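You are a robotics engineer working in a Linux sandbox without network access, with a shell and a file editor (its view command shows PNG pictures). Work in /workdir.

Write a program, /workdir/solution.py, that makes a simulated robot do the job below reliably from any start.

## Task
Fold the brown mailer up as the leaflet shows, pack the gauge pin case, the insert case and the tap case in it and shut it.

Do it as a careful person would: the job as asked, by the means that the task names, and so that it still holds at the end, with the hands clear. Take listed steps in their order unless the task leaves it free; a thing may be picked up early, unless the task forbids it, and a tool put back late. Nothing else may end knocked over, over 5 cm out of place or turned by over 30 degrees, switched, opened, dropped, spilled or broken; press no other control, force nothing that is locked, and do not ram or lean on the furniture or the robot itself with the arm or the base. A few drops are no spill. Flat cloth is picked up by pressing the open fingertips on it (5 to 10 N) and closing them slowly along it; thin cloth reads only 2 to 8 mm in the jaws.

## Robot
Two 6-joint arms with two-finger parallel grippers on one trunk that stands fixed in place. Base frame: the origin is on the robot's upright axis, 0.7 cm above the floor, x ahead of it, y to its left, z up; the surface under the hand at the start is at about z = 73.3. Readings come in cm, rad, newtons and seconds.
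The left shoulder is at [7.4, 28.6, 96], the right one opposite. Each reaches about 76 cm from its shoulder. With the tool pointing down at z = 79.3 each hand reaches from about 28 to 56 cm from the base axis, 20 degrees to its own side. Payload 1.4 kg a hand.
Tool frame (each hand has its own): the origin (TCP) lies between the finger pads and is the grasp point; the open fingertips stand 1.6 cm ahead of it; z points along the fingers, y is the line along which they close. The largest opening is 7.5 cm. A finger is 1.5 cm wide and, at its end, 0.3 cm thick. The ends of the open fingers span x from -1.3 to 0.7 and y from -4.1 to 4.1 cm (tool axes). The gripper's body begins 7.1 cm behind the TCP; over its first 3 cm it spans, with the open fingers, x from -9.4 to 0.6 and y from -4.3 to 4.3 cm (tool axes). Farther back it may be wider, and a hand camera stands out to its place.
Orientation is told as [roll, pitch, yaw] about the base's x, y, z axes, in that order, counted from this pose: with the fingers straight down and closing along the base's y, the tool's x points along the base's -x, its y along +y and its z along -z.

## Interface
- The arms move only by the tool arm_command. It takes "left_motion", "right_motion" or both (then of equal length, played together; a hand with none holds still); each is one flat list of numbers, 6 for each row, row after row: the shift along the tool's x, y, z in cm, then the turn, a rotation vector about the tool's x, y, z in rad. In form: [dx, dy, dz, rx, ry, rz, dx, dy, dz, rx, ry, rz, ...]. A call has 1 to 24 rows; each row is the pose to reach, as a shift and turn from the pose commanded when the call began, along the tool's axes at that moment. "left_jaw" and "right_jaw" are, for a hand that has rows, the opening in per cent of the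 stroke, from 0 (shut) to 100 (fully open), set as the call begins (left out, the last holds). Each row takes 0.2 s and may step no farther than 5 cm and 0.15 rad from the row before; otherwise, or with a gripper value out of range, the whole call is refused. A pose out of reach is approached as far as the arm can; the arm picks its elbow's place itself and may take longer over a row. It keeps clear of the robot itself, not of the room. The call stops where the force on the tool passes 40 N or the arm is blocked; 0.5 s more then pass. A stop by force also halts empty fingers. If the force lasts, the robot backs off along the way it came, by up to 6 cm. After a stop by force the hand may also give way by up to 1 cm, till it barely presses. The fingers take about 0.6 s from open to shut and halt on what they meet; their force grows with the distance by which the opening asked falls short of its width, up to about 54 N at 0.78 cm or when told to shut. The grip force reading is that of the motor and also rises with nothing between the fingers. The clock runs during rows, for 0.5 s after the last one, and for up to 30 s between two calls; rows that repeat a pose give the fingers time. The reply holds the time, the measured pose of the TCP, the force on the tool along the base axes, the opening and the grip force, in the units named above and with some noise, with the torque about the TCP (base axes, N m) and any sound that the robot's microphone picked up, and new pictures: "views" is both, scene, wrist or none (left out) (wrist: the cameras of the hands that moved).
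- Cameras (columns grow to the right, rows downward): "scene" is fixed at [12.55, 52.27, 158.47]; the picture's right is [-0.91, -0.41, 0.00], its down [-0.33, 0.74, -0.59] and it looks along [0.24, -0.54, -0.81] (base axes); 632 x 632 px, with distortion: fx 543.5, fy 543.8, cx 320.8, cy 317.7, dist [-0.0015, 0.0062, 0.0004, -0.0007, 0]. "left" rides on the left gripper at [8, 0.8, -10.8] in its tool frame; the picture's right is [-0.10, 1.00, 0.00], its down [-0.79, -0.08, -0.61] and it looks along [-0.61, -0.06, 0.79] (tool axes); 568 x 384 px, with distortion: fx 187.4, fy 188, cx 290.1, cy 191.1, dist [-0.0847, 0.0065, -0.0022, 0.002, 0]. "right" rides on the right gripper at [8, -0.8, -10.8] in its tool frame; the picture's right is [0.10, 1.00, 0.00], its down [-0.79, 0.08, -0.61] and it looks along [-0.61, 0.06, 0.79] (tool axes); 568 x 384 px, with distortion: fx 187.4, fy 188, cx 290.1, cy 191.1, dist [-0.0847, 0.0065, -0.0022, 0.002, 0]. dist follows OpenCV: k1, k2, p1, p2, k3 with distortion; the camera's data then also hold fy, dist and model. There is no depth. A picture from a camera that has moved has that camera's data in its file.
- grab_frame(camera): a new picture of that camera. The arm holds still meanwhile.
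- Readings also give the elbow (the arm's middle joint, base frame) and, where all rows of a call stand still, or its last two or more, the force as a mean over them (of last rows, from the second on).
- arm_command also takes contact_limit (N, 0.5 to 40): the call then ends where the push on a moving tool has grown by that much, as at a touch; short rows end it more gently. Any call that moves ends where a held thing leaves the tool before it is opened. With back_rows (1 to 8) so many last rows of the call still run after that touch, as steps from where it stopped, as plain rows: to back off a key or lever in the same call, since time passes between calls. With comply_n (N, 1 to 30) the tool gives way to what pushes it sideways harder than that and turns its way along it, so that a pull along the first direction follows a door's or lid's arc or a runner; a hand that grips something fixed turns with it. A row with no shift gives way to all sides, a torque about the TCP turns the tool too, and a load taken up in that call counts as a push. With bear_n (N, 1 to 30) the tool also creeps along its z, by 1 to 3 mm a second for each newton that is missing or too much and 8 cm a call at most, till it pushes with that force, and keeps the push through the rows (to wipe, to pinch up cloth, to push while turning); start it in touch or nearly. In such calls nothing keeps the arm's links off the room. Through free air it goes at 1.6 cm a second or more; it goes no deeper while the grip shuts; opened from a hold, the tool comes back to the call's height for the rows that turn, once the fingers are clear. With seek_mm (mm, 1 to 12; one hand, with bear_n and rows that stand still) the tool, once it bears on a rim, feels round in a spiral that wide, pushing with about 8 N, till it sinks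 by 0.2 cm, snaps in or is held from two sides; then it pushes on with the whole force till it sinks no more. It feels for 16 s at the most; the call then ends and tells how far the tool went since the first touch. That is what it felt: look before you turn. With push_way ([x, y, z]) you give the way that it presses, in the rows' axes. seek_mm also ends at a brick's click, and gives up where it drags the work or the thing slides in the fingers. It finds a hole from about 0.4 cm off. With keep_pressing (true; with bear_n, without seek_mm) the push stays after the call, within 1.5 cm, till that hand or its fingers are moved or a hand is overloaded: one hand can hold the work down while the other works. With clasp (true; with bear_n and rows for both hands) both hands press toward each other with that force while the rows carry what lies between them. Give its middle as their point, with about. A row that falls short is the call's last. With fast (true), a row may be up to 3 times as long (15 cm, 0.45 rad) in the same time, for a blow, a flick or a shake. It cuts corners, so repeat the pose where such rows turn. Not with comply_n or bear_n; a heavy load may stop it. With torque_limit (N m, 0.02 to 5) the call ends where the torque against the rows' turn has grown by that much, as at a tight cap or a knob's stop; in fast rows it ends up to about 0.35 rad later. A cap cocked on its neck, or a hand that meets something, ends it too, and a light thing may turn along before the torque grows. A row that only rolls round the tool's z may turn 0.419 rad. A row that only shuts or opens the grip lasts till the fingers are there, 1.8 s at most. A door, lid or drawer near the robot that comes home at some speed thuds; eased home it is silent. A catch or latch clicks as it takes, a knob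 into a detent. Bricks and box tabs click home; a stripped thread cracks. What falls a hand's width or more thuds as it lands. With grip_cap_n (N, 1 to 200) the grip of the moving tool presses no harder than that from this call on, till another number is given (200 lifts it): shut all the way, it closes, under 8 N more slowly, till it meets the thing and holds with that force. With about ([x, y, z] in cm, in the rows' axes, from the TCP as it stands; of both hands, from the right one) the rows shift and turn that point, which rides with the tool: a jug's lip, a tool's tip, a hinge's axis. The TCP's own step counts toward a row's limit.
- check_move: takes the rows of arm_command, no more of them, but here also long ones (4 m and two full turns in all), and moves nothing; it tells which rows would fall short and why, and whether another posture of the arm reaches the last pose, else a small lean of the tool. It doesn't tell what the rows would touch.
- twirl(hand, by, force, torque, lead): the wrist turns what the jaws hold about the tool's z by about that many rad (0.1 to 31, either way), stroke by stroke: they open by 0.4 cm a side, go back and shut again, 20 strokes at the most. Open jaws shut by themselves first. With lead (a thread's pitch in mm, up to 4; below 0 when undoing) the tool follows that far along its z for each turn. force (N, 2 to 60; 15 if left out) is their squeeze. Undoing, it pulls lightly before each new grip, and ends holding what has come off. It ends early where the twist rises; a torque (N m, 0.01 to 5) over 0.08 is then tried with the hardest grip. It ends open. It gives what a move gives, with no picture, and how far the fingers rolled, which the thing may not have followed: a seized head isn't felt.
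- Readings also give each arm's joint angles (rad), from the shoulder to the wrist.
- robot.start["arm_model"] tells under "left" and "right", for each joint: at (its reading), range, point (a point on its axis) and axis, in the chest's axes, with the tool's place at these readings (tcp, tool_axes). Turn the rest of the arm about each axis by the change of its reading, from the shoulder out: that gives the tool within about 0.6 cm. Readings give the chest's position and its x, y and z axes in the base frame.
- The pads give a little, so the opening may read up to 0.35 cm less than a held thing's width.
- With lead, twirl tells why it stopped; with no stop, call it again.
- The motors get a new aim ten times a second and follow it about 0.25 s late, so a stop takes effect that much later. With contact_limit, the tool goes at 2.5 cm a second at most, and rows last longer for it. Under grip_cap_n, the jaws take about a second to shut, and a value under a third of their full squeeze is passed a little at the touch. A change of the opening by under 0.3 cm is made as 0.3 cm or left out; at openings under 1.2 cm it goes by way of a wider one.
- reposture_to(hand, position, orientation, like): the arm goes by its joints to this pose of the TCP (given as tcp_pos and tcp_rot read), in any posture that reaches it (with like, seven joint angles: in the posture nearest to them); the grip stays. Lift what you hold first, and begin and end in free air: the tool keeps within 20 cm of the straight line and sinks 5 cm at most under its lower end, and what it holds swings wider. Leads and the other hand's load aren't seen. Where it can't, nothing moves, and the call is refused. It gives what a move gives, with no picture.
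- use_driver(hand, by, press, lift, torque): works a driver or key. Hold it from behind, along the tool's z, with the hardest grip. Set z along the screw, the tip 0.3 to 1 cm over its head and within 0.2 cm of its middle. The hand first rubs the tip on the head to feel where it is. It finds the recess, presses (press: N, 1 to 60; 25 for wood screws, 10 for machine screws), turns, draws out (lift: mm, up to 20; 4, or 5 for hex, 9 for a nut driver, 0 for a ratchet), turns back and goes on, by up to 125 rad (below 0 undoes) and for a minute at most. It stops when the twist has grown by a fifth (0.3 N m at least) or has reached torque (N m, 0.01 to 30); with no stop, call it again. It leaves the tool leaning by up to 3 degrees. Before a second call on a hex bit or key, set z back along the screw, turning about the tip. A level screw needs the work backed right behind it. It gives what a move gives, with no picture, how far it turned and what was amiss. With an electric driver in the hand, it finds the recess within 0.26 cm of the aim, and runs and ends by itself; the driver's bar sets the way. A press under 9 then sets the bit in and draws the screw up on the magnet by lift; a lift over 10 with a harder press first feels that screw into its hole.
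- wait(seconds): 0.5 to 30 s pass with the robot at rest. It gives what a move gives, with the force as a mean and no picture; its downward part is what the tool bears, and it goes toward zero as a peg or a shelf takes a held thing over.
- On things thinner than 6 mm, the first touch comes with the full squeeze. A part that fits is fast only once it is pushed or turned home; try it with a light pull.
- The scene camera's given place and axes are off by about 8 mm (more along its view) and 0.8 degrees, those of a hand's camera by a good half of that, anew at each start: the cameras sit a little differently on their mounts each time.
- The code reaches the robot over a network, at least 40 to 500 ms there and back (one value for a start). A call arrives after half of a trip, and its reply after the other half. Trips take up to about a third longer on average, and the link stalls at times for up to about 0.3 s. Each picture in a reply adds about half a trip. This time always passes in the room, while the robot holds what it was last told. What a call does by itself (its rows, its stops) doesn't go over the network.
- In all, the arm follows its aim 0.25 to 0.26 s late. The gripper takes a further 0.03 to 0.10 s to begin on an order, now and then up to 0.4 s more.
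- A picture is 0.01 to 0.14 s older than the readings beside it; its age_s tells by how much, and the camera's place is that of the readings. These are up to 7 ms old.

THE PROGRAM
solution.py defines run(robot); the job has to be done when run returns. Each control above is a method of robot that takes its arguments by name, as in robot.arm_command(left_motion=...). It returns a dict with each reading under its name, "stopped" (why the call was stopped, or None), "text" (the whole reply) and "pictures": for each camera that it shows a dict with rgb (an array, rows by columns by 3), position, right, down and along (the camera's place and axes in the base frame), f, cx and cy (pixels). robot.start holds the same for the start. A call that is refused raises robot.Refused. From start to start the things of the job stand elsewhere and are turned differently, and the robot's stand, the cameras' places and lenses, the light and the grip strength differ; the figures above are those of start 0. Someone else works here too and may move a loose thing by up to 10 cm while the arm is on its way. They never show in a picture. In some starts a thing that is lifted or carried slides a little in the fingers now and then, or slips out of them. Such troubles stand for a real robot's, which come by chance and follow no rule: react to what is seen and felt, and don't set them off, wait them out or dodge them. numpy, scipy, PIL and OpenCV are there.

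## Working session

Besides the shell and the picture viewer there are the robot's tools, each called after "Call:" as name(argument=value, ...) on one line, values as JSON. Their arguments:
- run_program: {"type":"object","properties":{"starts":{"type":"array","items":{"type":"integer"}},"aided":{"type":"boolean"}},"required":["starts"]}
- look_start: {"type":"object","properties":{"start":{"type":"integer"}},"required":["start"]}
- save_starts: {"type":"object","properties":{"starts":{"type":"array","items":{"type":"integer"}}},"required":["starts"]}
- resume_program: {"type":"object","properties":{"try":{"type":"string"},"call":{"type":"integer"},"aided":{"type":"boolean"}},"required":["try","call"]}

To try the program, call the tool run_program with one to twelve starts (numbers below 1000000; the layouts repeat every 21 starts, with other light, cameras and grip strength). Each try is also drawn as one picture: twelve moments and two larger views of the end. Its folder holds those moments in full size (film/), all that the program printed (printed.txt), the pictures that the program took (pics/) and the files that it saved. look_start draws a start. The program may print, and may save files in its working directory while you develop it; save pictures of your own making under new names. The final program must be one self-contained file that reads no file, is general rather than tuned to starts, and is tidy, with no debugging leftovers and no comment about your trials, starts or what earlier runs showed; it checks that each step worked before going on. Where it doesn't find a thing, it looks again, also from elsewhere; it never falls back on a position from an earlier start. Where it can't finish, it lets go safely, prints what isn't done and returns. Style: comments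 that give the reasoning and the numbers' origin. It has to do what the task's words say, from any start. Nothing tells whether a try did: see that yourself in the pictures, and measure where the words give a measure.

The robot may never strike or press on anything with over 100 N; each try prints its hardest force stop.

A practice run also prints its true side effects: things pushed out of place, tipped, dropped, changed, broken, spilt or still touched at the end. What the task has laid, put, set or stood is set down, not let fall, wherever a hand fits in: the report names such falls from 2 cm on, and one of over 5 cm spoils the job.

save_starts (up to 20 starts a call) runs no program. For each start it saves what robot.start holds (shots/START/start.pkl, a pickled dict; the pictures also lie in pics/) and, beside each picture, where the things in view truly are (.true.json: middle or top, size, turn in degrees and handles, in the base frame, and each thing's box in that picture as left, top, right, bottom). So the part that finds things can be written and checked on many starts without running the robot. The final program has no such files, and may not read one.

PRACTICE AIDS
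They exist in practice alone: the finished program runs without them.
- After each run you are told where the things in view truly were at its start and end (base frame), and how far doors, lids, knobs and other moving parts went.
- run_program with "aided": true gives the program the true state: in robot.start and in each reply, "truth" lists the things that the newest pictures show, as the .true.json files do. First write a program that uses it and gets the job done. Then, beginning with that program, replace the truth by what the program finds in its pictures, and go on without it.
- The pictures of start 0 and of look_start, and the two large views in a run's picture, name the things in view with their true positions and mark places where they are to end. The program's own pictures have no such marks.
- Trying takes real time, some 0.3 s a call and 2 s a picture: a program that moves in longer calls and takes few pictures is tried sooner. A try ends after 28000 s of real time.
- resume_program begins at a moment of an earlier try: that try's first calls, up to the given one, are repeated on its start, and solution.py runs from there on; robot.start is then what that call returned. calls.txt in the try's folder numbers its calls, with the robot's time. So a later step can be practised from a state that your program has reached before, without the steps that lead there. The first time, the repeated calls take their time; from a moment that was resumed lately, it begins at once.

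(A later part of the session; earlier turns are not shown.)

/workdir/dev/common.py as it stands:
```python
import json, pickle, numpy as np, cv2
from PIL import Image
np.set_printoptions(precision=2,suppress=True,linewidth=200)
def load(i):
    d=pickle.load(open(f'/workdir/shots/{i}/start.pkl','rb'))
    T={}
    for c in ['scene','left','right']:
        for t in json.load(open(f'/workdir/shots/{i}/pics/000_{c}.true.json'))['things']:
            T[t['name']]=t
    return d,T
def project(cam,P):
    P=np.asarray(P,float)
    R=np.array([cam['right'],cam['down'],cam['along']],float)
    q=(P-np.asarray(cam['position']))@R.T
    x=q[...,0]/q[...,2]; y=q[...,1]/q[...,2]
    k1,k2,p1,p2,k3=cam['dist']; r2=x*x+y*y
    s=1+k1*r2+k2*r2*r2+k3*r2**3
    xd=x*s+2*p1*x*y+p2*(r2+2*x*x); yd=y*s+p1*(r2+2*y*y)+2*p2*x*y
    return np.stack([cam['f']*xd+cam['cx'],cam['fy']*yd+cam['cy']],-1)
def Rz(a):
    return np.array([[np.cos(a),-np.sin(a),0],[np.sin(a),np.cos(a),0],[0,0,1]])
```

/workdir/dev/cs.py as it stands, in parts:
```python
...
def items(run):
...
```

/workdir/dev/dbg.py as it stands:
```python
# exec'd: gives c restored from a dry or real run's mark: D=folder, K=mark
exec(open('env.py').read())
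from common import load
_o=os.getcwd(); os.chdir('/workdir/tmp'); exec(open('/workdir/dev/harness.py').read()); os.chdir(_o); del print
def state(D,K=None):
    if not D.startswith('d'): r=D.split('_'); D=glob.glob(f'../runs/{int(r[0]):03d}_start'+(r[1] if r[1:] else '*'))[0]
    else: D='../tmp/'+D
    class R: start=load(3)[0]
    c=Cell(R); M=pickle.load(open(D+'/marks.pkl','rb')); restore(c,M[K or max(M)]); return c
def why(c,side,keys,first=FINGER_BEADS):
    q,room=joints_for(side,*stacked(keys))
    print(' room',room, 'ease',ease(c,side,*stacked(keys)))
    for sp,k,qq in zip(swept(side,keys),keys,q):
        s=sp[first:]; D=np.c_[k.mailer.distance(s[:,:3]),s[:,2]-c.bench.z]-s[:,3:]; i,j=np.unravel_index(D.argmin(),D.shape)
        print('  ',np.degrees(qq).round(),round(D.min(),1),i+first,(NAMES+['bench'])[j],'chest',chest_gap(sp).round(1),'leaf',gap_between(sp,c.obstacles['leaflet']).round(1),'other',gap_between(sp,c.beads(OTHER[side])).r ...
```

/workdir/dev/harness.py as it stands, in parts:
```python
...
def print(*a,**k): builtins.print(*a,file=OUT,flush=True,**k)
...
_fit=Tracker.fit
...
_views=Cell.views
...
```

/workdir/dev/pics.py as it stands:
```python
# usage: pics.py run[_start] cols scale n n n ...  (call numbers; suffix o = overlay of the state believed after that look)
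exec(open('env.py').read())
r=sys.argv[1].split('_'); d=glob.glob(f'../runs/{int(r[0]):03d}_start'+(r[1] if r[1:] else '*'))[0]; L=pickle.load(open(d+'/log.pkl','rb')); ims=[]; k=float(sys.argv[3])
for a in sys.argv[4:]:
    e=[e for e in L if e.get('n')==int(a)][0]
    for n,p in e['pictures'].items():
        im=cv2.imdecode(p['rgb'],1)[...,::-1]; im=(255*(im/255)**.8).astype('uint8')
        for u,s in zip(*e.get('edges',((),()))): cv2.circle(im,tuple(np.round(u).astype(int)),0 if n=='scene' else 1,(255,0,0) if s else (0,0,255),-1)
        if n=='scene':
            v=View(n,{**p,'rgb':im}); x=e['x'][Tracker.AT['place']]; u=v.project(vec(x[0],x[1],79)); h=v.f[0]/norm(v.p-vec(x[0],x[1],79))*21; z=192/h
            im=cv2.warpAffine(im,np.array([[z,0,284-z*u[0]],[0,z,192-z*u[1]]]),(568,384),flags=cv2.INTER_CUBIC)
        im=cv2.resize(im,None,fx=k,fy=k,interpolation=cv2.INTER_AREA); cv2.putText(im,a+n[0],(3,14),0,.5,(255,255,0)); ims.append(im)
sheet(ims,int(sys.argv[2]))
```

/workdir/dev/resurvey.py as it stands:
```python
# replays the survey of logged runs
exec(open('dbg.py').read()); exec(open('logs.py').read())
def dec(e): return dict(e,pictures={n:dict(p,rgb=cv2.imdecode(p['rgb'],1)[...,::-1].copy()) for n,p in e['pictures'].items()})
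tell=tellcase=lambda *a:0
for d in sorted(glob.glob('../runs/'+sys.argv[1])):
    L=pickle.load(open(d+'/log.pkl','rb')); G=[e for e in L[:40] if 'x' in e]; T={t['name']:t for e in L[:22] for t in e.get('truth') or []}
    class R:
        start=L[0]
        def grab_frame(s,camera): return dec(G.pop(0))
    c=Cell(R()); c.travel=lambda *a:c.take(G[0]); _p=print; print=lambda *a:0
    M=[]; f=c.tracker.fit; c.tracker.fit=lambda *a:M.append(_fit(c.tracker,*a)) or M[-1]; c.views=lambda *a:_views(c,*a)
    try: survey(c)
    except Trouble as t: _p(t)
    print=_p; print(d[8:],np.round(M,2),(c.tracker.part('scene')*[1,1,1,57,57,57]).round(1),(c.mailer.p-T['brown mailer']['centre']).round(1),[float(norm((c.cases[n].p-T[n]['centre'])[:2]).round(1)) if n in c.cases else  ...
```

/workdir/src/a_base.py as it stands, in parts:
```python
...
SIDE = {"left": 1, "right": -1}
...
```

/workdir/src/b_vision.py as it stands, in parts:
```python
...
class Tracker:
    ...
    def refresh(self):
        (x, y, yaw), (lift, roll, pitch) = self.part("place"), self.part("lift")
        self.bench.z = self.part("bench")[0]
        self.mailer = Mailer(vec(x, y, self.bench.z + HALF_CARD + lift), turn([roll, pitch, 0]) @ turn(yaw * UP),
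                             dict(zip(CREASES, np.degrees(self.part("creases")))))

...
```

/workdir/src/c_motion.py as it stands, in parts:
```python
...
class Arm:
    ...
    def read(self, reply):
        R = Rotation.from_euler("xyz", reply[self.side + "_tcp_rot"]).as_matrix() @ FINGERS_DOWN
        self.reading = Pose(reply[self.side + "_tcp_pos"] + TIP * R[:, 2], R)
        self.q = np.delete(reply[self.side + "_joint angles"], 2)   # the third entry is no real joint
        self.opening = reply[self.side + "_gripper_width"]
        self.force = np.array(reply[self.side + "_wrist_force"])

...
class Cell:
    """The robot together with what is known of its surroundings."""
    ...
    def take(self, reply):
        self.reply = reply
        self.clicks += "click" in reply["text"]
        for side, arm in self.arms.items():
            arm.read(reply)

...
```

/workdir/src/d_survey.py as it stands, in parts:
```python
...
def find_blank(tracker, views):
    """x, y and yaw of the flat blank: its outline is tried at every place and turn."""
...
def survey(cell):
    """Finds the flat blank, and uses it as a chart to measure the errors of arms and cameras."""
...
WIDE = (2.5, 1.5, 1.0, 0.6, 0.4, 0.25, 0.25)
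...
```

```bash
cd /workdir/dev; cat ../src/e_plan.py
```

```text
# ------------------------------------------------------------------ planning

# A stroke of work is a list of keys: a hand's pose and opening, the mailer's shape by then, and
# the other hand's pose while it holds the mailer. A way to do a stroke names the working hand,
# and makes the keys for a given mailer.
Key = namedtuple("Key", "pose opening mailer hold", defaults=(None,))
Way = namedtuple("Way", "side make")

PLACES = np.array(list(itertools.product(np.arange(30, 55, 2.0), np.arange(-24, 25, 4.0),
                                         np.radians(np.arange(-210, 31, 10)))))


def ways(make, sides=SIDE, **choices):
    return [Way(side, partial(make, **dict(zip(choices, values))))
            for values in itertools.product(*choices.values()) for side in sides]


def sided_ways(make, side, **choices):
    return ways(partial(make, side=side), [side], **choices)


def stacked(keys):
    return np.array([key.pose.p for key in keys]), np.array([key.pose.R for key in keys])


def ease(cell, side, p, R):
    """How freely an arm passes through poses (..., K): its least room at the joints' limits
    (0.1 rad counts 1) and at the chest (1 is 2 cm). A low fingertip must be over the bench."""
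    q, room = joints_for(side, p, R)
    over_bench = np.where(p[..., 2] < cell.bench.z + 0.6, cell.bench.inward(p) - 4, 9)
    result = np.minimum(10 * room, over_bench).min(-1) - 9.0 * (abs(np.diff(q[..., 5])) > 2).any(-1)
    result, some = np.array(result), result > 0
    result[some] = np.minimum(result[some], chest_gap(arm_beads(side, q[some], 0)).min(-1) - 1)
    return result


def swept(side, keys):
    """The arm's beads at each key."""
    postures = joints_for(side, *stacked(keys))[0] if keys else []
    return [arm_beads(side, q, key.opening) for q, key in zip(postures, keys)]


def margin(cell, side, keys, first=FINGER_BEADS):
    """A stroke's least room to spare, from the bead `first` on. 1 is just enough, 3 plenty."""
    result = min(ease(cell, side, *stacked(keys)), 3)
    if result > 0:
        for spheres, key in zip(swept(side, keys), keys):
            # The beads stand out a little beyond the hand, and card may be brushed.
            result = min(result, 0.5 + 2 * cell.bench_gap(spheres[first:]), 1.7 + 2 * card_gap(spheres[first:], key.mailer),
                         gap_between(spheres, cell.obstacles["leaflet"]) - 1)
    return result


def holding(keys):
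    """The same stroke as the holding hand sees it."""
    return [Key(key.hold, 0.3, key.mailer) for key in keys if key.hold]


def working(keys):
    return [key for key in keys if key.pose]


def joint_margin(cell, side, keys):
    """The margin of both hands, between them, and between the mailer and the leaflet."""
    result, both = margin(cell, side, working(keys)), [key for key in working(keys) if key.hold]
    if both and result > 0:
        gaps = map(gap_between, swept(side, both), swept(OTHER[side], holding(both)))
        result = min(result, margin(cell, OTHER[side], holding(keys)), min(gaps) - ARM_GAP - 0.5)
    if result > 0:
        gaps = [card_gap(cell.obstacles["leaflet"], key.mailer) for key in keys]
        result = min(result, 1.5 + min(gaps) - min(gaps[0], 0.5))
    return result


def ranked(cell, options, mailer):
    """(margin, way) for the ways that will do, the best first."""
    rated = [(joint_margin(cell, way.side, way.make(mailer)), way) for way in options]
    return sorted((pair for pair in rated if pair[0] >= 1), key=lambda pair: -min(pair[0], 2.5))


def will_do(cell, options, mailer):
    return any(joint_margin(cell, way.side, way.make(mailer)) > 1.3 for way in options)


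def carried_to(mailer, places, points):
    """Where points that ride with the mailer come to lie for each of its places."""
    spin = turn((places[:, 2:] - mailer.place[2]) * UP)
    return (points - mailer.p * [1, 1, 0]) @ spin.transpose(0, 2, 1) + places[:, None] * [1, 1, 0], spin


def ease_at(cell, side, keys, places):
    if not keys:
        return 9
    p, R = stacked(keys)
    p, spin = carried_to(cell.mailer, places, p)
    return ease(cell, side, p, spin[:, None] @ R)


def outline_beads(mailer, places):
    points = carried_to(mailer, places, mailer.spread(EDGE_POINT[::6], EDGE_PANEL[::6]))[0]
    return np.concatenate([points, 0.5 + 0 * points[..., :1]], -1)


def standing_room(cell, mailer, places):
    """How well the mailer stays on the bench and off the leaflet at each place; 1 is enough."""
    room = cell.bench.inward(carried_to(mailer, places, mailer.point([BLANK_MIDDLE / 2]))[0][:, 0]) - 7.5
    if mailer.angles["back wall"] > 70:
        corners = carried_to(mailer, places, mailer.point(PANELS["floor"].outline))[0]
        room = cell.bench.inward(corners).min(-1) - 1.5
    return np.minimum(room, [gap_between(spheres, cell.obstacles["leaflet"][::6]) + 0.3
                             for spheres in outline_beads(mailer, places)])


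def arrange(cell, *strokes):
    """The best way to do the first stroke, with no case in its path. If there is none, the mailer
    is moved, to a place that suits the other strokes as well if that can be."""
    for attempt in range(16):
        mailer = cell.mailer
        here = ranked(cell, strokes[0], mailer)
        if here:
            way = here[cell.failures // 2 % len(here)][1]   # each way gets two tries
            side, keys = way.side, way.make(mailer)
            hands = [*swept(side, working(keys)), *swept(OTHER[side], holding(keys))]
            if make_room(cell, hands, [key.mailer for key in keys]):
                continue
            return way
        room = np.minimum(standing_room(cell, mailer, PLACES) + 1, 3)
        for options in strokes:
            some, best = room > 1, 0
            for way in options:
                keys = way.make(mailer)
                best = np.maximum(best, np.minimum(ease_at(cell, way.side, working(keys), PLACES[some]),
                                                   ease_at(cell, OTHER[way.side], holding(keys), PLACES[some])))
            room[some] = np.minimum(room[some], best)
        cost = norm((PLACES - mailer.place)[:, :2]) / 12 + abs(wrap(PLACES[:, 2] - mailer.place[2])) - 1.5 * room
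        order = [k for k in np.argsort(cost) if room[k] > 1.2]
        goal = next((PLACES[k] for k in order[:30] + order[30::5]
                     if all(will_do(cell, options, mailer.put(PLACES[k])) for options in strokes)), None)
        if goal is not None:
            (carry if mailer.angles["front wall"] > 70 else drag)(cell, goal)
        elif len(strokes) > 1:
            strokes = strokes[:-1]
        else:
            break
    raise Trouble("the mailer cannot be brought within reach")


def watching(cell, side, target, swing):
    """A pose high up, with the arm swung so many degrees inward, whose camera faces the target."""
    out = vec(cosd(swing), -SIDE[side] * sind(swing), 0)
    tip = SHOULDER * [1, SIDE[side], 0] + 32 * out + (cell.bench.z + 23) * UP
    sight = unit((target - tip) * [1, 1, 0])
    return Pose(tip, axes(0.25 * out + 0.25 * sight - UP, -sight - 0.7 * out))


def stand_by(cell, side, keys=(), target=None):
    """Takes an idle hand out of the way of the other hand's keys, to where it can watch."""
    others = np.vstack([cell.beads(OTHER[side]), *swept(OTHER[side], keys)])
    for swing in range(20, -70, -15):
        pose = watching(cell, side, cell.mailer.p if target is None else target, swing)
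        spheres = swept(side, [Key(pose, STROKE, None)])[0]
        if min([gap_between(spheres, others) - ARM_GAP - 2, cell.work_gap(spheres, cell.mailer)]
               + [cell.work_gap(spheres, key.mailer) for key in keys]) > 3:
            break
    if apart(pose, cell.pose(side))[0] > 2:
        cell.travel(side, pose)


def approach(cell, way, flap=None):
    """Brings a hand to its first key, and corrects it by what the cameras see from there, where they
    also tell a flap's angle best. Returns the keys for the mailer as it now lies."""
    before, keys = cell.mailer, way.make(cell.mailer)
    cell.travel(way.side, keys[0].pose, None if len(cell.arms[way.side].load) else keys[0].opening)
    look(cell, *[anywhere(flap, before.angles[flap] - 27, before.angles[flap] + 18)] if flap else [])
    if flap:
        keys = way.make(before.bent({flap: cell.mailer.angles[flap]}))
    fresh = way.make(cell.mailer)
    if apart(fresh[0].pose, keys[0].pose)[0] > 1.5:
        raise Trouble("the mailer is not where it was")
    cell.move({way.side: [fresh[0].pose]})
    cell.settle(way.side)
    return fresh


def follow(cell, side, keys, speed=4.0, **options):
    if not cell.move({side: [key.pose for key in keys]}, speed, **options):
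        raise Trouble(f"the {side} hand was stopped")


def withdraw(cell, side, far=3.0, opening=None):
    """Takes the load off a hand and draws it back along its fingers."""
    goal = cell.arms[side].goal
    if opening is not None:
        cell.move({side: [shifted(goal, 0)]}, 8)
        cell.grip(side, opening)
        cell.arms[side].anchor = None
    cell.move({side: [shifted(goal, 0), shifted(goal, -far * goal.R[:, 2])]}, 8)


def let_go(cell, side):
    withdraw(cell, side, 4, 2.6)


# Where the jaws pinch a long wall or its ear: how far along, and how steeply the fingers come in.
Grasp = namedtuple("Grasp", "panel along slant camera")


def grasp_pose(mailer, grasp, back=0.0, press=0.0, balance=0.0):
    """The hand on a wall. It presses the floor onto the bench `balance` in from that wall's crease."""
    s = 1 if "back" in grasp.panel else -1
    fingers = vec(-grasp.camera * cosd(grasp.slant), -s * sind(grasp.slant), 0)
    pose = mailer.pose(vec(grasp.along, s * (HALF_DEPTH + 3.4), 0) - back * fingers, fingers, (grasp.camera, 0, 0),
                       panel=grasp.panel)
    answer = mailer.point((np.clip(grasp.along, -9, 9), s * (HALF_DEPTH - balance), 0))
    return Pose(pose.p, pose.R, -press * UP, np.cross(answer - pose.p, -press * UP))


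def pinch(cell, side):
    if cell.grip(side, 0, grip_cap_n=200) < 0.12:   # card reads 0.26
        let_go(cell, side)
        raise Trouble(f"the {side} hand has missed the card")


def riding(pose, panel, before, after):
    """A pose that keeps its place on a panel while the mailer changes."""
    origin, M = before.frames[panel]
    return after.pose((pose.p - origin) @ M, pose.R[:, 2] @ M, pose.R[:, 0] @ M, panel=panel)


def squared(mailer):
    return mailer.bent({"front wall": 90})


def hold_keys(mailer, grasp):
    """The first keys of a two-handed stroke: the holder comes down on the front wall and sets it upright."""
    return [Key(None, 0, shape, grasp_pose(shape, grasp, back))
            for shape, back in ((mailer, 4), (mailer, 0), (squared(mailer), 0))]


def take_hold(cell, way):
    """The other hand pinches the front wall. Returns the way that is left for the working hand."""
    holder = OTHER[way.side]
    stand_by(cell, way.side, holding(way.make(cell.mailer)))
    keys = approach(cell, Way(holder, lambda mailer: [key._replace(opening=2.6) for key in holding(way.make(mailer))]))
    follow(cell, holder, keys[1:2])
    pinch(cell, holder)
    cell.arms[holder].anchor = keys[2].pose
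    follow(cell, holder, keys[2:3])
    cell.settle(holder, within=0.2)
    cell.tracker.assume({"front wall": 90}, 1.5)
    look(cell, shift=1.5)
    return Way(way.side, lambda mailer: working(way.make(mailer)))


# ------------------------------------------------------------------ moving the mailer

DRAG_PRESS = 8.0        # clearly more than the joints' friction
BENCH_FRICTION = 0.5
DRAG_SPOTS = [vec(x, y, HALF_CARD) for x, y in ((-19, 0), (19, 0), (-12.5, 0), (12.5, 0), (0, 0), (-6, -8), (6, -8),
                                                (-6, 8), (6, 8), (-6, 17), (6, 17), (0, 24))]


def upright(side, tip, push=(0, 0, 0)):
    """The hand pointing down with its camera toward its shoulder; far out it leans to reach."""
    out = (tip - SHOULDER * [1, SIDE[side], 1]) * [1, 1, 0]
    lean = np.clip((norm(out) - 36) * 1.5, 0, 50)
    return Pose(tip, axes(sind(lean) * unit(out) - cosd(lean) * UP, -out), vec(*push))


def drag_keys(side, mailer, places, spot):
    tips = carried_to(mailer, places, mailer.point([spot]))[0][:, 0]
    pushes = DRAG_PRESS * (BENCH_FRICTION * unit(np.gradient(tips, axis=0)) - UP)
    poses = [upright(side, tips[0] + 2 * UP), upright(side, tips[0]), upright(side, tips[0], -DRAG_PRESS * UP)]
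    poses += [upright(side, tip, push) for tip, push in zip(tips, pushes)]
    poses += [upright(side, tips[-1], -DRAG_PRESS * UP), upright(side, tips[-1]), upright(side, tips[-1] + 3 * UP)]
    return [Key(pose, 0, mailer.put(place)) for pose, place in zip(poses, [places[0]] * 3 + [*places] + [places[-1]] * 3)]


def legs_toward(cell, goal):
    """Rows of places that lead toward a goal and keep the mailer on the bench, the longest first."""
    mailer = cell.mailer
    start, end = mailer.point(BLANK_MIDDLE), mailer.put(goal).point(BLANK_MIDDLE)
    swing = wrap(goal[2] - mailer.place[2])
    least = min(standing_room(cell, mailer, mailer.place[None])[0] - 0.3, 0)
    detours = sorted(itertools.product((-8, -4, 0, 4, 8), (-12, -6, 0, 6, 12), [0]), key=norm)
    for limit, detour in [(2.4, detours[0]), *itertools.product((1.3, 0.9, 0.5, 0.0), detours)]:
        shares = np.linspace(0, 1, 6)[:, None]
        yaws = mailer.place[2] + np.clip(swing, -limit, limit) * shares
        places = start + (end + detour - start) * shares - turn(yaws * UP) @ BLANK_MIDDLE
        places[:, 2:] = yaws
        if standing_room(cell, mailer, places).min() >= least and norm((places[-1] - places[0]) * [1, 1, 15]) > 0.5:
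            yield places


def plan_drag(cell, goal):
    """The longest drag toward a place that two fingertips can make: its places, and both hands' keys."""
    mailer = cell.mailer
    spots = [spot for spot in DRAG_SPOTS if mailer.distance(mailer.point(spot)).min() < 0.1]
    for places in legs_toward(cell, goal):
        strokes = {side: [drag_keys(side, mailer, places, spot) for spot in spots] for side in SIDE}
        strokes = [[(keys, swept(side, keys)) for keys in strokes[side] if margin(cell, side, keys, TIP_BEADS) > 1]
                   for side in SIDE]
        pairs = [(norm(left[1].pose.p - right[1].pose.p), left, right)
                 for (left, own), (right, other) in itertools.product(*strokes)
                 if min(map(gap_between, own, other)) > ARM_GAP + 2]
        span, left, right = max(pairs, key=lambda pair: pair[0], default=(0, 0, 0))
        if span > 17:   # wide enough to turn the blank with little force
            return places, {"left": left, "right": right}
    raise Trouble("the blank cannot be dragged from where it lies")


def drag(cell, goal):
    places, strokes = plan_drag(cell, goal)
    if make_room(cell, [], [*map(cell.mailer.put, places)]):
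        return
    print('  drag',cell.mailer.place*[1,1,57.3],places[-1]*[1,1,57.3],'goal',goal*[1,1,57.3])
    for side in sorted(SIDE, key=lambda side: -gap_between(swept(side, strokes[side])[0], cell.beads(OTHER[side]))):
        cell.travel(side, strokes[side][0].pose, 0)
    look(cell)
    if norm((cell.mailer.place - places[0]) * [1, 1, 0]) + 20 * abs(wrap(cell.mailer.place - places[0])[2]) < 1.5:
        cell.move({side: [key.pose for key in keys] for side, keys in strokes.items()}, 7)
        cell.tracker.expect(cell.mailer.put(places[-1]), 2)
        look(cell, shift=4)
        tell(cell,f'dragged {cell.match:.2f}')


def carry_keys(mailer, places, lift, along, slant, camera):
    grasp = Grasp("front wall", along, slant, camera)
    shapes = [mailer, mailer, mailer, *map(mailer.put, places[1:]), *[mailer.put(places[-1])] * 2]
    course = [(4, 0), (0, 0), *[(0, lift)] * len(places), (0, 0), (4, 0)]
    return [Key(shifted(grasp_pose(shape, grasp, back), up * UP), 2.6, shape) for shape, (back, up) in zip(shapes, course)]


def carry(cell, goal):
    """Once the front wall stands, one hand slides the mailer by it. It chatters on the bench, which
    makes cases in it wander, so with those it goes slowly and with its front lifted."""
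    lift, speed = (1.5, 2) if cell.inside else (0, 8)
    for places in legs_toward(cell, goal):
        options = ways(partial(carry_keys, places=places, lift=lift), slant=(75, 60, 90), along=(-4, 4), camera=(-1, 1))
        for _, way in ranked(cell, options, cell.mailer)[:1]:
            if make_room(cell, swept(way.side, way.make(cell.mailer)), [*map(cell.mailer.put, places)]):
                return
            print('  carry',way.side,{k:v for k,v in way.make.keywords.items() if k!='places'},places[-1]*[1,1,57.3],'goal',goal*[1,1,57.3])
            stand_by(cell, OTHER[way.side], way.make(cell.mailer))
            keys = approach(cell, way)
            follow(cell, way.side, keys[1:2])
            pinch(cell, way.side)
            follow(cell, way.side, keys[2:-1], speed); hand(cell,way.side,'carried')
            let_go(cell, way.side)
            cell.tracker.expect(keys[-1].mailer, 2)
            look(cell, shift=3)
            tell(cell,f'carried {cell.match:.2f}')
            return
    raise Trouble("the mailer cannot be carried from where it stands")
```

```bash
cd /workdir/dev; cat ../src/h_cases.py
```

```text
# ------------------------------------------------------------------ the cases

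CASE_GRIP = 20.0
CARRY_HEIGHT = 3.2   # just over the other cases, so that a slip is no long fall

# The gauge case lies across the right end, the other two side by side. Each is lowered at `entry`
# and slid to `middle`. The hand's top leans (degrees along x and y) away from the wall or the lid.
Slot = namedtuple("Slot", "middle entry lean yaws slants")
SLOTS = {"gauge pin case": Slot((5.3, 0.4), (4.3, 0.4), (-12, 0), (-90,), (33, 40)),
         "insert case": Slot((-2.3, 2.4), (-3.0, 1.3), (0, -13), (0, 180), (25, 38, 10)),
         "tap case": Slot((-2.2, -2.3), (-3.0, -2.2), (0, 8), (0, 180), (25, 38, 10))}


def case_key(mailer, name, case, slant, tilt=0.0, lift=0.0, room=0.0):
    """The jaws across a case, `room` wider than it, with the camera toward the case's +x."""
    width = CASES[name].size[1]
    R = turn(case.yaw * UP) @ turn([np.radians(tilt), 0, 0]) @ axes((-sind(slant), 0, -cosd(slant)), (1, 0, 0))
    high = lift + 0.3 + 0.55 * sind(slant) + width / 2 * sind(abs(tilt))
    return Key(Pose(case.p + high * UP, R), width + room, mailer)


def case_margin(cell, side, name, keys):
    """As margin, but the fingers too must keep off the card and the other cases."""
    others = np.vstack([spheres for other, spheres in cell.obstacles.items() if other != name])
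    return min(margin(cell, side, keys, 4), *(1.2 + gap_between(spheres, others) for spheres in swept(side, keys)))


def pick_keys(cell, name, slant, flip, tilt, room):
    case = Case(cell.cases[name].p, cell.cases[name].yaw + flip)
    return [case_key(cell.mailer, name, case, slant, tilt, lift, room) for lift in (7, 3.5, 0)]


def pick_ways(cell, name, slants):
    """The ways to pick a case up, the best first. Where it lies close to something, the jaws open less, and lean."""
    for tilts, rooms in (((0,), (2.6,)), ((0, 13, -13), (1.2, 0.7))):
        options = ways(partial(pick_keys, cell, name), slant=slants, flip=(0, np.pi), tilt=tilts, room=rooms)
        rated = [(case_margin(cell, way.side, name, way.make()), way) for way in options]
        if max(room for room, _ in rated) >= 1:
            return [way for room, way in sorted(rated, key=lambda pair: -min(pair[0], 2)) if room >= 1]
    return []


def pick_up(cell, name, way):
    side, arm, keys = way.side, cell.arms[way.side], way.make()
    print('  pick',name,side,way.make.keywords)
    stand_by(cell, OTHER[side], keys)
    for attempt in range(3):
        cell.travel(side, keys[0].pose, keys[0].opening)
        before, boxed = cell.cases[name], name in cell.inside
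        must_see(cell, cell.views() if boxed else cell.views(side), name)
        seen = cell.cases[name]
        cell.cases[name] = Case(seen.p, before.yaw + wrap(2 * (seen.yaw - before.yaw)) / 2)
        keys = way.make()
        if case_margin(cell, side, name, keys) < 0.5:
            raise Trouble(f"the {name} does not lie as it did")
        if norm(seen.p - before.p) < 2:
            break
    follow(cell, side, keys[:2], 6)
    cell.settle(side)
    follow(cell, side, keys[2:])
    width = cell.grip(side, 0, grip_cap_n=CASE_GRIP); hand(cell,side,f'gripped {cell.reply[side+"_grasp_force"]}')
    if not 1.1 < width < CASES[name].size[1] + 0.3:
        cell.move({side: [keys[2].pose] * 3 + [keys[0].pose]}, jaws={side: keys[0].opening})
        raise Trouble(f"the {side} hand has missed the {name}")
    spheres = cell.obstacles.pop(name)
    cell.inside.pop(name, None)
    arm.load = np.c_[(spheres[:, :3] - keys[2].pose.p) @ keys[2].pose.R, spheres[:, 3]]
    arm.case = (name, way.make.keywords["slant"])
    follow(cell, side, keys[:1] if boxed else keys[1:2])


def lay_down(cell, side, keys):
    """Follows the keys, opens the jaws where the keys do, and leaves by the rest."""
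    held = [key for key in keys if key.opening == keys[0].opening]
    follow(cell, side, held[:-1], 3); hand(cell,side,'low')
    cell.settle(side, within=0.3)
    follow(cell, side, held[-1:], 3); hand(cell,side,'down')
    cell.grip(side, keys[-1].opening)
    name = cell.arms[side].case[0]
    cell.cases[name] = cell.cases[name]._replace(p=vec(*held[-1].pose.p[:2], cell.bench.z))
    cell.arms[side].load, cell.arms[side].case = np.zeros((0, 4)), None
    follow(cell, side, keys[len(held):])


def must_see(cell, views, name):
    if not find_case(cell, views, name):
        raise Trouble(f"the {name} is not to be seen")
    tellcase(cell,name)


def put_aside(cell, side, spare=lambda spheres: 9):
    """Lays a held case on the bench where it can be taken up for packing, with room to spare."""
    p, (name, slant) = cell.pose(side).p, cell.arms[side].case
    spots = [vec(x, SIDE[side] * y, cell.bench.z) for x in range(28, 58, 3) for y in range(37, 60, 4)]
    clear = cv2.erode(np.uint8(cell.free), np.ones((15, 15)))
    others = np.vstack(list(cell.obstacles.values()))
    for spot in sorted(spots, key=lambda spot: norm(spot - p)):
        case = Case(spot, np.arctan2(SIDE[side] * SHOULDER[1] - spot[1], SHOULDER[0] - spot[0]))
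        keys = [case_key(cell.mailer, name, case, slant, 0, lift, room) for lift, room in ((CARRY_HEIGHT, 0), (0, 0), (7, 2))]
        again = [case_key(cell.mailer, name, case, SLOTS[name].slants[0], 0, lift, 2.6) for lift in (7, 0)]
        spheres = case_beads(name, case)
        if (clear[tuple(np.int32(spot[:2] - PLAN[0, 0]))]
                and min(gap_between(spheres, others), card_gap(spheres, cell.mailer), spare(spheres) + 2) > 4
                and case_margin(cell, side, name, keys + again) > 1.5):
            cell.travel(side, keys[0].pose)
            lay_down(cell, side, keys)
            return must_see(cell, cell.views(side), name)
    raise Trouble(f"there is no room for the {name}")


def make_room(cell, hands, shapes):
    """Puts a case aside if it lies in the way of hands or of the mailer. True if one did."""
    def spare(spheres):
        return min([gap_between(spheres, hand) - 1.2 for hand in hands] + [card_gap(spheres, shape) - 2 for shape in shapes])

    for name in CASES:
        if name in cell.obstacles and name not in cell.inside and spare(cell.obstacles[name]) < 0:
            for way in pick_ways(cell, name, (20, 35, 0, 42))[:1]:
                pick_up(cell, name, way)
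                put_aside(cell, way.side, spare)
                return True
    return False


def fetch_keys(cell, name, side, veer, lean, camera):
    """A fingertip on top of a case that cannot be gripped draws it toward where the arm works best."""
    top = cell.cases[name].p + CASES[name].size[2] * UP
    out = unit((top - SHOULDER * [1, SIDE[side], 1]) * [1, 1, 0])
    R = axes(sind(lean) * out - cosd(lean) * UP, camera * np.cross(out, UP))
    way = turn(np.radians(veer) * UP) @ unit((vec(42, 38 * SIDE[side], 0) - top) * [1, 1, 0])
    pull = DRAG_PRESS * (BENCH_FRICTION * way - UP)
    steps = ((0, 6, 0 * UP), (0, 0, 0 * UP), (0, 0, -DRAG_PRESS * UP), (0, 0, pull), (11, 0, pull), (11, 0, 0 * UP), (11, 6, 0 * UP))
    return [Key(Pose(top + far * way + high * UP, R, push), 0, cell.mailer) for far, high, push in steps]


def fetch(cell, name):
    options = [way for side in SIDE for way in
               sided_ways(partial(fetch_keys, cell, name), side, veer=(0, 35, -35), lean=(0, 30, 45, 60), camera=(1, -1))]
    way = max(options, key=lambda way: min(case_margin(cell, way.side, name, way.make()), 2)); print('  fetch',name,way.make.keywords)
    if case_margin(cell, way.side, name, way.make()) < 0.5:
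        raise Trouble(f"the {name} is out of reach")
    stand_by(cell, OTHER[way.side], way.make())
    before = way.make()[0].pose
    cell.travel(way.side, before, 0)
    if find_case(cell, cell.views(way.side), name) and apart(way.make()[0].pose, before)[0] < 3:
        follow(cell, way.side, way.make(), 5)
        find_case(cell, cell.views(way.side), name); tellcase(cell,name)


def pack_keys(mailer, name, side, yaw, slant):
    """From beside the mailer over its side wall and down into the slot."""
    slot = SLOTS[name]
    tilt = np.dot(slot.lean, (sind(yaw), -cosd(yaw)))

    def key(spot, lift, room=0.0):
        case = Case(mailer.point((*spot, HALF_CARD)), mailer.place[2] + np.radians(yaw))
        return case_key(mailer, name, case, slant, tilt, lift, room)

    gate, over = (-18.5 * SIDE[side], -1.5), HEIGHT + 1
    return [key(gate, CARRY_HEIGHT), key(gate, over), key((slot.entry[0], -1.5), over), key(slot.entry, over),
            key(slot.entry, 3), key(slot.entry, 1.1), key(slot.middle, 1.0), key(slot.middle, 0),
            key(slot.middle, 1.6, 0.7), key(slot.entry, 4, 0.7), key(slot.entry, over, 0.7)]


def overlook_keys(mailer, height, roll):
    """The hand's camera faces the floor from where no wall hides a case, and the fingers are beside it in the picture."""
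    eye = vec(0, -0.3 * height, height)
    R = mailer.R @ axes(-eye, (cosd(roll), sind(roll), 0)) @ turn([0, 0.3, 0])
    return [Key(Pose(mailer.point(eye) - R @ (8, 0, -10.8 - TIP), R), STROKE, mailer)]


def inspect(cell, *names):
    """Finds anew the cases that lie in the mailer, and the named ones."""
    way = arrange(cell, ways(overlook_keys, height=(25, 30, 22), roll=(0, 180, 30, 150, -30, -150, 60, 120))); print('  inspect',way.side,way.make.keywords)
    keys = way.make(cell.mailer)
    stand_by(cell, OTHER[way.side], keys)
    cell.travel(way.side, keys[0].pose, STROKE)
    views = look(cell, shift=1)
    for name in [*cell.inside, *names]:
        if not find_case(cell, [view for view in views if view.name == way.side], name):
            must_see(cell, views, name)
    tellin(cell)


def is_packed(cell, name):
    """The case lies in its slot. Elsewhere in the mailer it stays only if it cannot be taken up again."""
    slot, case = SLOTS[name], cell.inside.get(name)
    if case is None:
        return False
    neat = (abs(case.p[:2] - slot.middle) < (2.2, 1.5)).all() and abs(np.sin(case.yaw - np.radians(slot.yaws[0]))) < 0.2
    return neat or cell.failures > ATTEMPTS / 2 or not pick_ways(cell, name, slot.slants)


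def shove_keys(mailer, spot, lean, camera):
    return [Key(mailer.pose(spot + high * vec(0, -sind(lean), cosd(lean)), (0, sind(lean), -cosd(lean)), camera), 0, mailer)
            for high in (6, 0)]


def shove(cell, name):
    """A fingertip on top of a case slides it to its slot. The arm is too soft to do that by distance,
    so it pulls harder and harder till it reads that it is there."""
    case = cell.inside[name]
    spot = vec(*case.p[:2], HALF_CARD + CASES[name].size[2])
    way = arrange(cell, ways(partial(shove_keys, spot=spot), lean=(15, 30, 0), camera=((1, 0, 0), (-1, 0, 0), (0, -1, 0)))); print('  shove',name,way.side,way.make.keywords)
    side = way.side
    stand_by(cell, OTHER[side], way.make(cell.mailer))
    above, on = (key.pose for key in approach(cell, way))
    by, press = cell.mailer.R @ vec(*(SLOTS[name].middle - case.p[:2]), 0), -0.8 * DRAG_PRESS * UP
    cell.move({side: [on, on._replace(push=press)]})
    start = cell.pose(side).p
    for pull in np.arange(3, 14, 0.4):
        cell.move({side: [on._replace(push=pull * unit(by) + press)]})
        went = cell.pose(side).p - start
        if went @ unit(by) > norm(by):
            break
    hand(cell,side,f'pull {pull}')
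    cell.move({side: [Pose(on.p + went, on.R, press), shifted(on, went), shifted(above, went)]})


def tidy(cell):
    """Sees to it that no case lies where a wing or the tuck flap goes. True if one had to be moved."""
    inspect(cell)
    for name, case in cell.inside.items():
        reach = abs(turn(case.yaw * UP)) @ CASES[name].size / 2
        if abs(case.p[0]) + reach[0] > 8.15 or reach[1] - case.p[1] > 4.6:   # 0.4 short of their inner faces
            shove(cell, name)
            return True
    return False


def picks_for_packing(cell, name):
    """Where there are none, the case is first laid or drawn to a better place."""
    for attempt in range(5):
        picks = pick_ways(cell, name, SLOTS[name].slants)
        if picks:
            return picks
        steep = pick_ways(cell, name, (20, 0))
        if steep:
            pick_up(cell, name, steep[0])
            put_aside(cell, steep[0].side)
        else:
            fetch(cell, name)
    raise Trouble(f"the {name} cannot be gripped")


def pack(cell, name):
    pick_for = {way: pick for pick in picks_for_packing(cell, name) for way in sided_ways(
        partial(pack_keys, name=name, slant=pick.make.keywords["slant"]), pick.side, yaw=SLOTS[name].yaws)}
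    way = arrange(cell, list(pick_for)); print('  pack',way.make.keywords)
    side = way.side
    if case_margin(cell, side, name, pick_for[way].make()) < 1:
        raise Trouble(f"the way to the {name} is no longer free")
    pick_up(cell, name, pick_for[way])
    stand_by(cell, OTHER[side], way.make(cell.mailer))
    keys = approach(cell, way)
    if cell.arms[side].opening < 1.1:
        raise Trouble(f"the {name} has slipped out")
    follow(cell, side, keys[1:4], 7)
    cell.settle(side)
    lay_down(cell, side, keys[4:])
    inspect(cell, name)
```

```bash
cd /workdir/dev; grep -m6 "round" ../runs/049_start5/out.txt; ls ../runs | grep "start5$"; sed -e 's/^tell=.*/tell=tellcase=lambda *a:0/' resurvey.py > /tmp/rs.py; cat >> /tmp/rs.py <<'EOF'
EOF
sed -i 's/c=Cell(R());/c=Cell(R()); c.failures=int(os.environ.get("F",0));/' resurvey.py; F=5 python3 resurvey.py '049_start5'; python3 pics.py 49_5 3 0.8 3 4 5 6 7 8 9 10
```

```text
049_start5
049_start5 [0.6  0.88 0.87 0.91 0.97 0.97] [ 0.8 -0.4 -0.6  0.6  0.  -0.6] [ 0.3 -0.6  0.1] [0.7, 0.9, 0.8] 80.0
```

View /workdir/tmp/a.png

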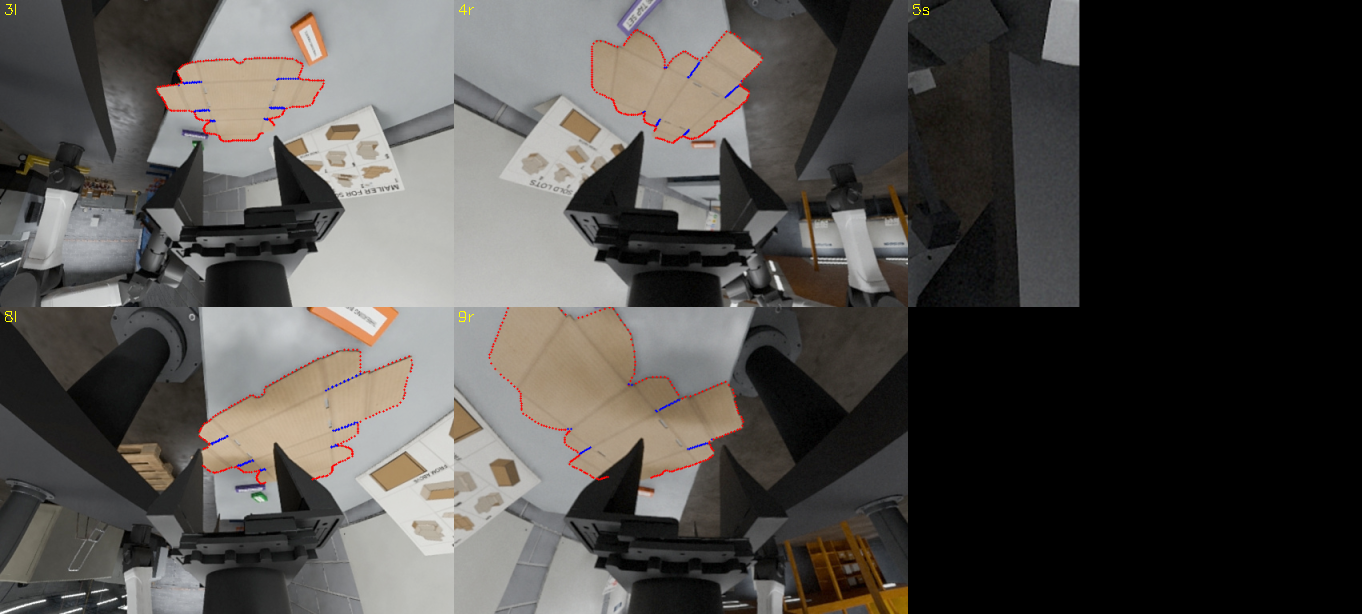

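```bash
cd /workdir/dev; cat > stress.py <<'EOF'
# lock-on of the survey with added joint errors
exec(open('dbg.py').read()); exec(open('logs.py').read())
def dec(e): return dict(e,pictures={n:dict(p,rgb=cv2.imdecode(p['rgb'],1)[...,::-1].copy()) for n,p in e['pictures'].items()})
tell=tellcase=lambda *a:0
class Done(Exception): pass
SCH={'wide':WIDE,'9':(9,*WIDE),'9,4':(9,4,*WIDE),'9,4,2.5':(9,4,2.5,2.5,2,*WIDE[1:]),'9,2.5':(9,2.5,2.5,2,*WIDE[1:]),'long':(2.5,2.5,2.5,2,*WIDE[1:])}
res={k:[] for k in SCH}; rng=np.random.default_rng(1)
for d in sorted(sum((glob.glob('../runs/'+a) for a in sys.argv[1:]),[])):
    L=pickle.load(open(d+'/log.pkl','rb')); G=[e for e in L[:40] if 'x' in e]
    class R:
        start=L[0]
        def grab_frame(s,camera): return dec(G.pop(0))
    c=Cell(R()); c.travel=lambda *a:c.take(G[0]); t=c.tracker; ALL=[]
    c.views=lambda *a:ALL.append(_views(c,*a)) or ALL[-1]
    def stop(*a): raise Done
    t.fit=stop
    try: survey(c)
    except Done: pass
    x0,P0=t.x.copy(),t.P.copy(); row=[]
    for k in range(3):
        t.x=x0.copy()
        if k:
            for s in SIDE: t.x[t.AT[s+'_offset']]+=rng.normal(0,1,6)*np.radians([.7,.7,.7,1.8,1.8,1.8])
        t.refresh(); t.x[t.AT['place']]=find_blank(t,sum(ALL,[])); x1=t.x.copy()
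        for n,s in SCH.items():
            t.x,t.P=x1.copy(),P0.copy(); t.refresh(); res[n].append(_fit(t,ALL[0][:2],s))
        if min(r[-1] for r in res.values())<0.7: print(d[8:],k,{n:round(r[-1],2).item() for n,r in res.items()})
for n,r in res.items(): print(n,len(r),(np.array(r)<0.7).sum(),np.mean(r).round(3))
EOF
python3 stress.py '062_*' '049_*' '051_*' > /tmp/r1 2>&1 & python3 stress.py '053_*' '059_*' > /tmp/r2 2>&1; wait; cat /tmp/r1 /tmp/r2
```

```text
049_start0 0 {'wide': 0.48, '9': 0.9, '9,4': 0.9, '9,4,2.5': 0.9, '9,2.5': 0.9, 'long': 0.52}
049_start11 1 {'wide': 0.55, '9': 0.84, '9,4': 0.84, '9,4,2.5': 0.84, '9,2.5': 0.83, 'long': 0.82}
049_start5 0 {'wide': 0.86, '9': 0.6, '9,4': 0.61, '9,4,2.5': 0.86, '9,2.5': 0.83, 'long': 0.86}
049_start5 1 {'wide': 0.84, '9': 0.58, '9,4': 0.58, '9,4,2.5': 0.7, '9,2.5': 0.69, 'long': 0.84}
049_start7 1 {'wide': 0.96, '9': 0.59, '9,4': 0.6, '9,4,2.5': 0.55, '9,2.5': 0.6, 'long': 0.96}
051_start4 2 {'wide': 0.57, '9': 0.83, '9,4': 0.84, '9,4,2.5': 0.9, '9,2.5': 0.9, 'long': 0.91}
051_start7 2 {'wide': 0.96, '9': 0.57, '9,4': 0.58, '9,4,2.5': 0.54, '9,2.5': 0.58, 'long': 0.96}
051_start9 1 {'wide': 0.38, '9': 0.98, '9,4': 0.98, '9,4,2.5': 0.98, '9,2.5': 0.98, 'long': 0.39}
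062_start105 0 {'wide': 0.48, '9': 0.85, '9,4': 0.84, '9,4,2.5': 0.84, '9,2.5': 0.84, 'long': 0.46}
062_start105 1 {'wide': 0.69, '9': 0.84, '9,4': 0.84, '9,4,2.5': 0.85, '9,2.5': 0.85, 'long': 0.84}
062_start105 2 {'wide': 0.48, '9': 0.84, '9,4': 0.85, '9,4,2.5': 0.84, '9,2.5': 0.84, 'long': 0.5}
062_start107 1 {'wide': 0.43, '9': 0.54, '9,4': 0.55, '9,4,2.5': 0.79, '9,2.5': 0.74, 'long': 0.83}
062_start107 2 {'wide': 0.84, '9': 0.52, '9,4': 0.8, '9,4,2.5': 0.85, '9,2.5': 0.84, 'long': 0.85}
062_start108 2 {'wide': 0.47, '9': 0.86, '9,4': 0.86, '9,4,2.5': 0.86, '9,2.5': 0.86, 'long': 0.51}
062_start109 2 {'wide': 0.86, '9': 0.61, '9,4': 0.61, '9,4,2.5': 0.66, '9,2.5': 0.66, 'long': 0.87}
062_start114 2 {'wide': 0.96, '9': 0.65, '9,4': 0.67, '9,4,2.5': 0.66, '9,2.5': 0.67, 'long': 0.95}
wide 51 9 0.83
9 51 8 0.845
9,4 51 7 0.858
9,4,2.5 51 5 0.871
9,2.5 51 5 0.871
long 51 5 0.861
053_start13 1 {'wide': 0.91, '9': 0.53, '9,4': 0.91, '9,4,2.5': 0.91, '9,2.5': 0.55, 'long': 0.91}
053_start16 2 {'wide': 0.45, '9': 0.88, '9,4': 0.88, '9,4,2.5': 0.88, '9,2.5': 0.88, 'long': 0.48}
053_start6 2 {'wide': 0.95, '9': 0.44, '9,4': 0.43, '9,4,2.5': 0.47, '9,2.5': 0.49, 'long': 0.95}
053_start8 0 {'wide': 0.56, '9': 0.83, '9,4': 0.83, '9,4,2.5': 0.83, '9,2.5': 0.83, 'long': 0.83}
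053_start8 1 {'wide': 0.46, '9': 0.82, '9,4': 0.82, '9,4,2.5': 0.82, '9,2.5': 0.82, 'long': 0.79}
053_start8 2 {'wide': 0.46, '9': 0.83, '9,4': 0.84, '9,4,2.5': 0.84, '9,2.5': 0.84, 'long': 0.48}
059_start1 1 {'wide': 0.55, '9': 0.93, '9,4': 0.93, '9,4,2.5': 0.93, '9,2.5': 0.93, 'long': 0.6}
059_start10 1 {'wide': 0.55, '9': 0.94, '9,4': 0.94, '9,4,2.5': 0.94, '9,2.5': 0.94, 'long': 0.55}
059_start15 1 {'wide': 0.57, '9': 0.94, '9,4': 0.94, '9,4,2.5': 0.94, '9,2.5': 0.94, 'long': 0.56}
059_start8 0 {'wide': 0.57, '9': 0.83, '9,4': 0.83, '9,4,2.5': 0.83, '9,2.5': 0.83, 'long': 0.83}
059_start8 1 {'wide': 0.08, '9': 0.82, '9,4': 0.83, '9,4,2.5': 0.83, '9,2.5': 0.83, 'long': 0.16}
059_start8 2 {'wide': 0.11, '9': 0.82, '9,4': 0.82, '9,4,2.5': 0.81, '9,2.5': 0.81, 'long': 0.18}
wide 42 10 0.802
9 42 2 0.882
9,4 42 1 0.892
9,4,2.5 42 1 0.895
9,2.5 42 2 0.885
long 42 7 0.83
```

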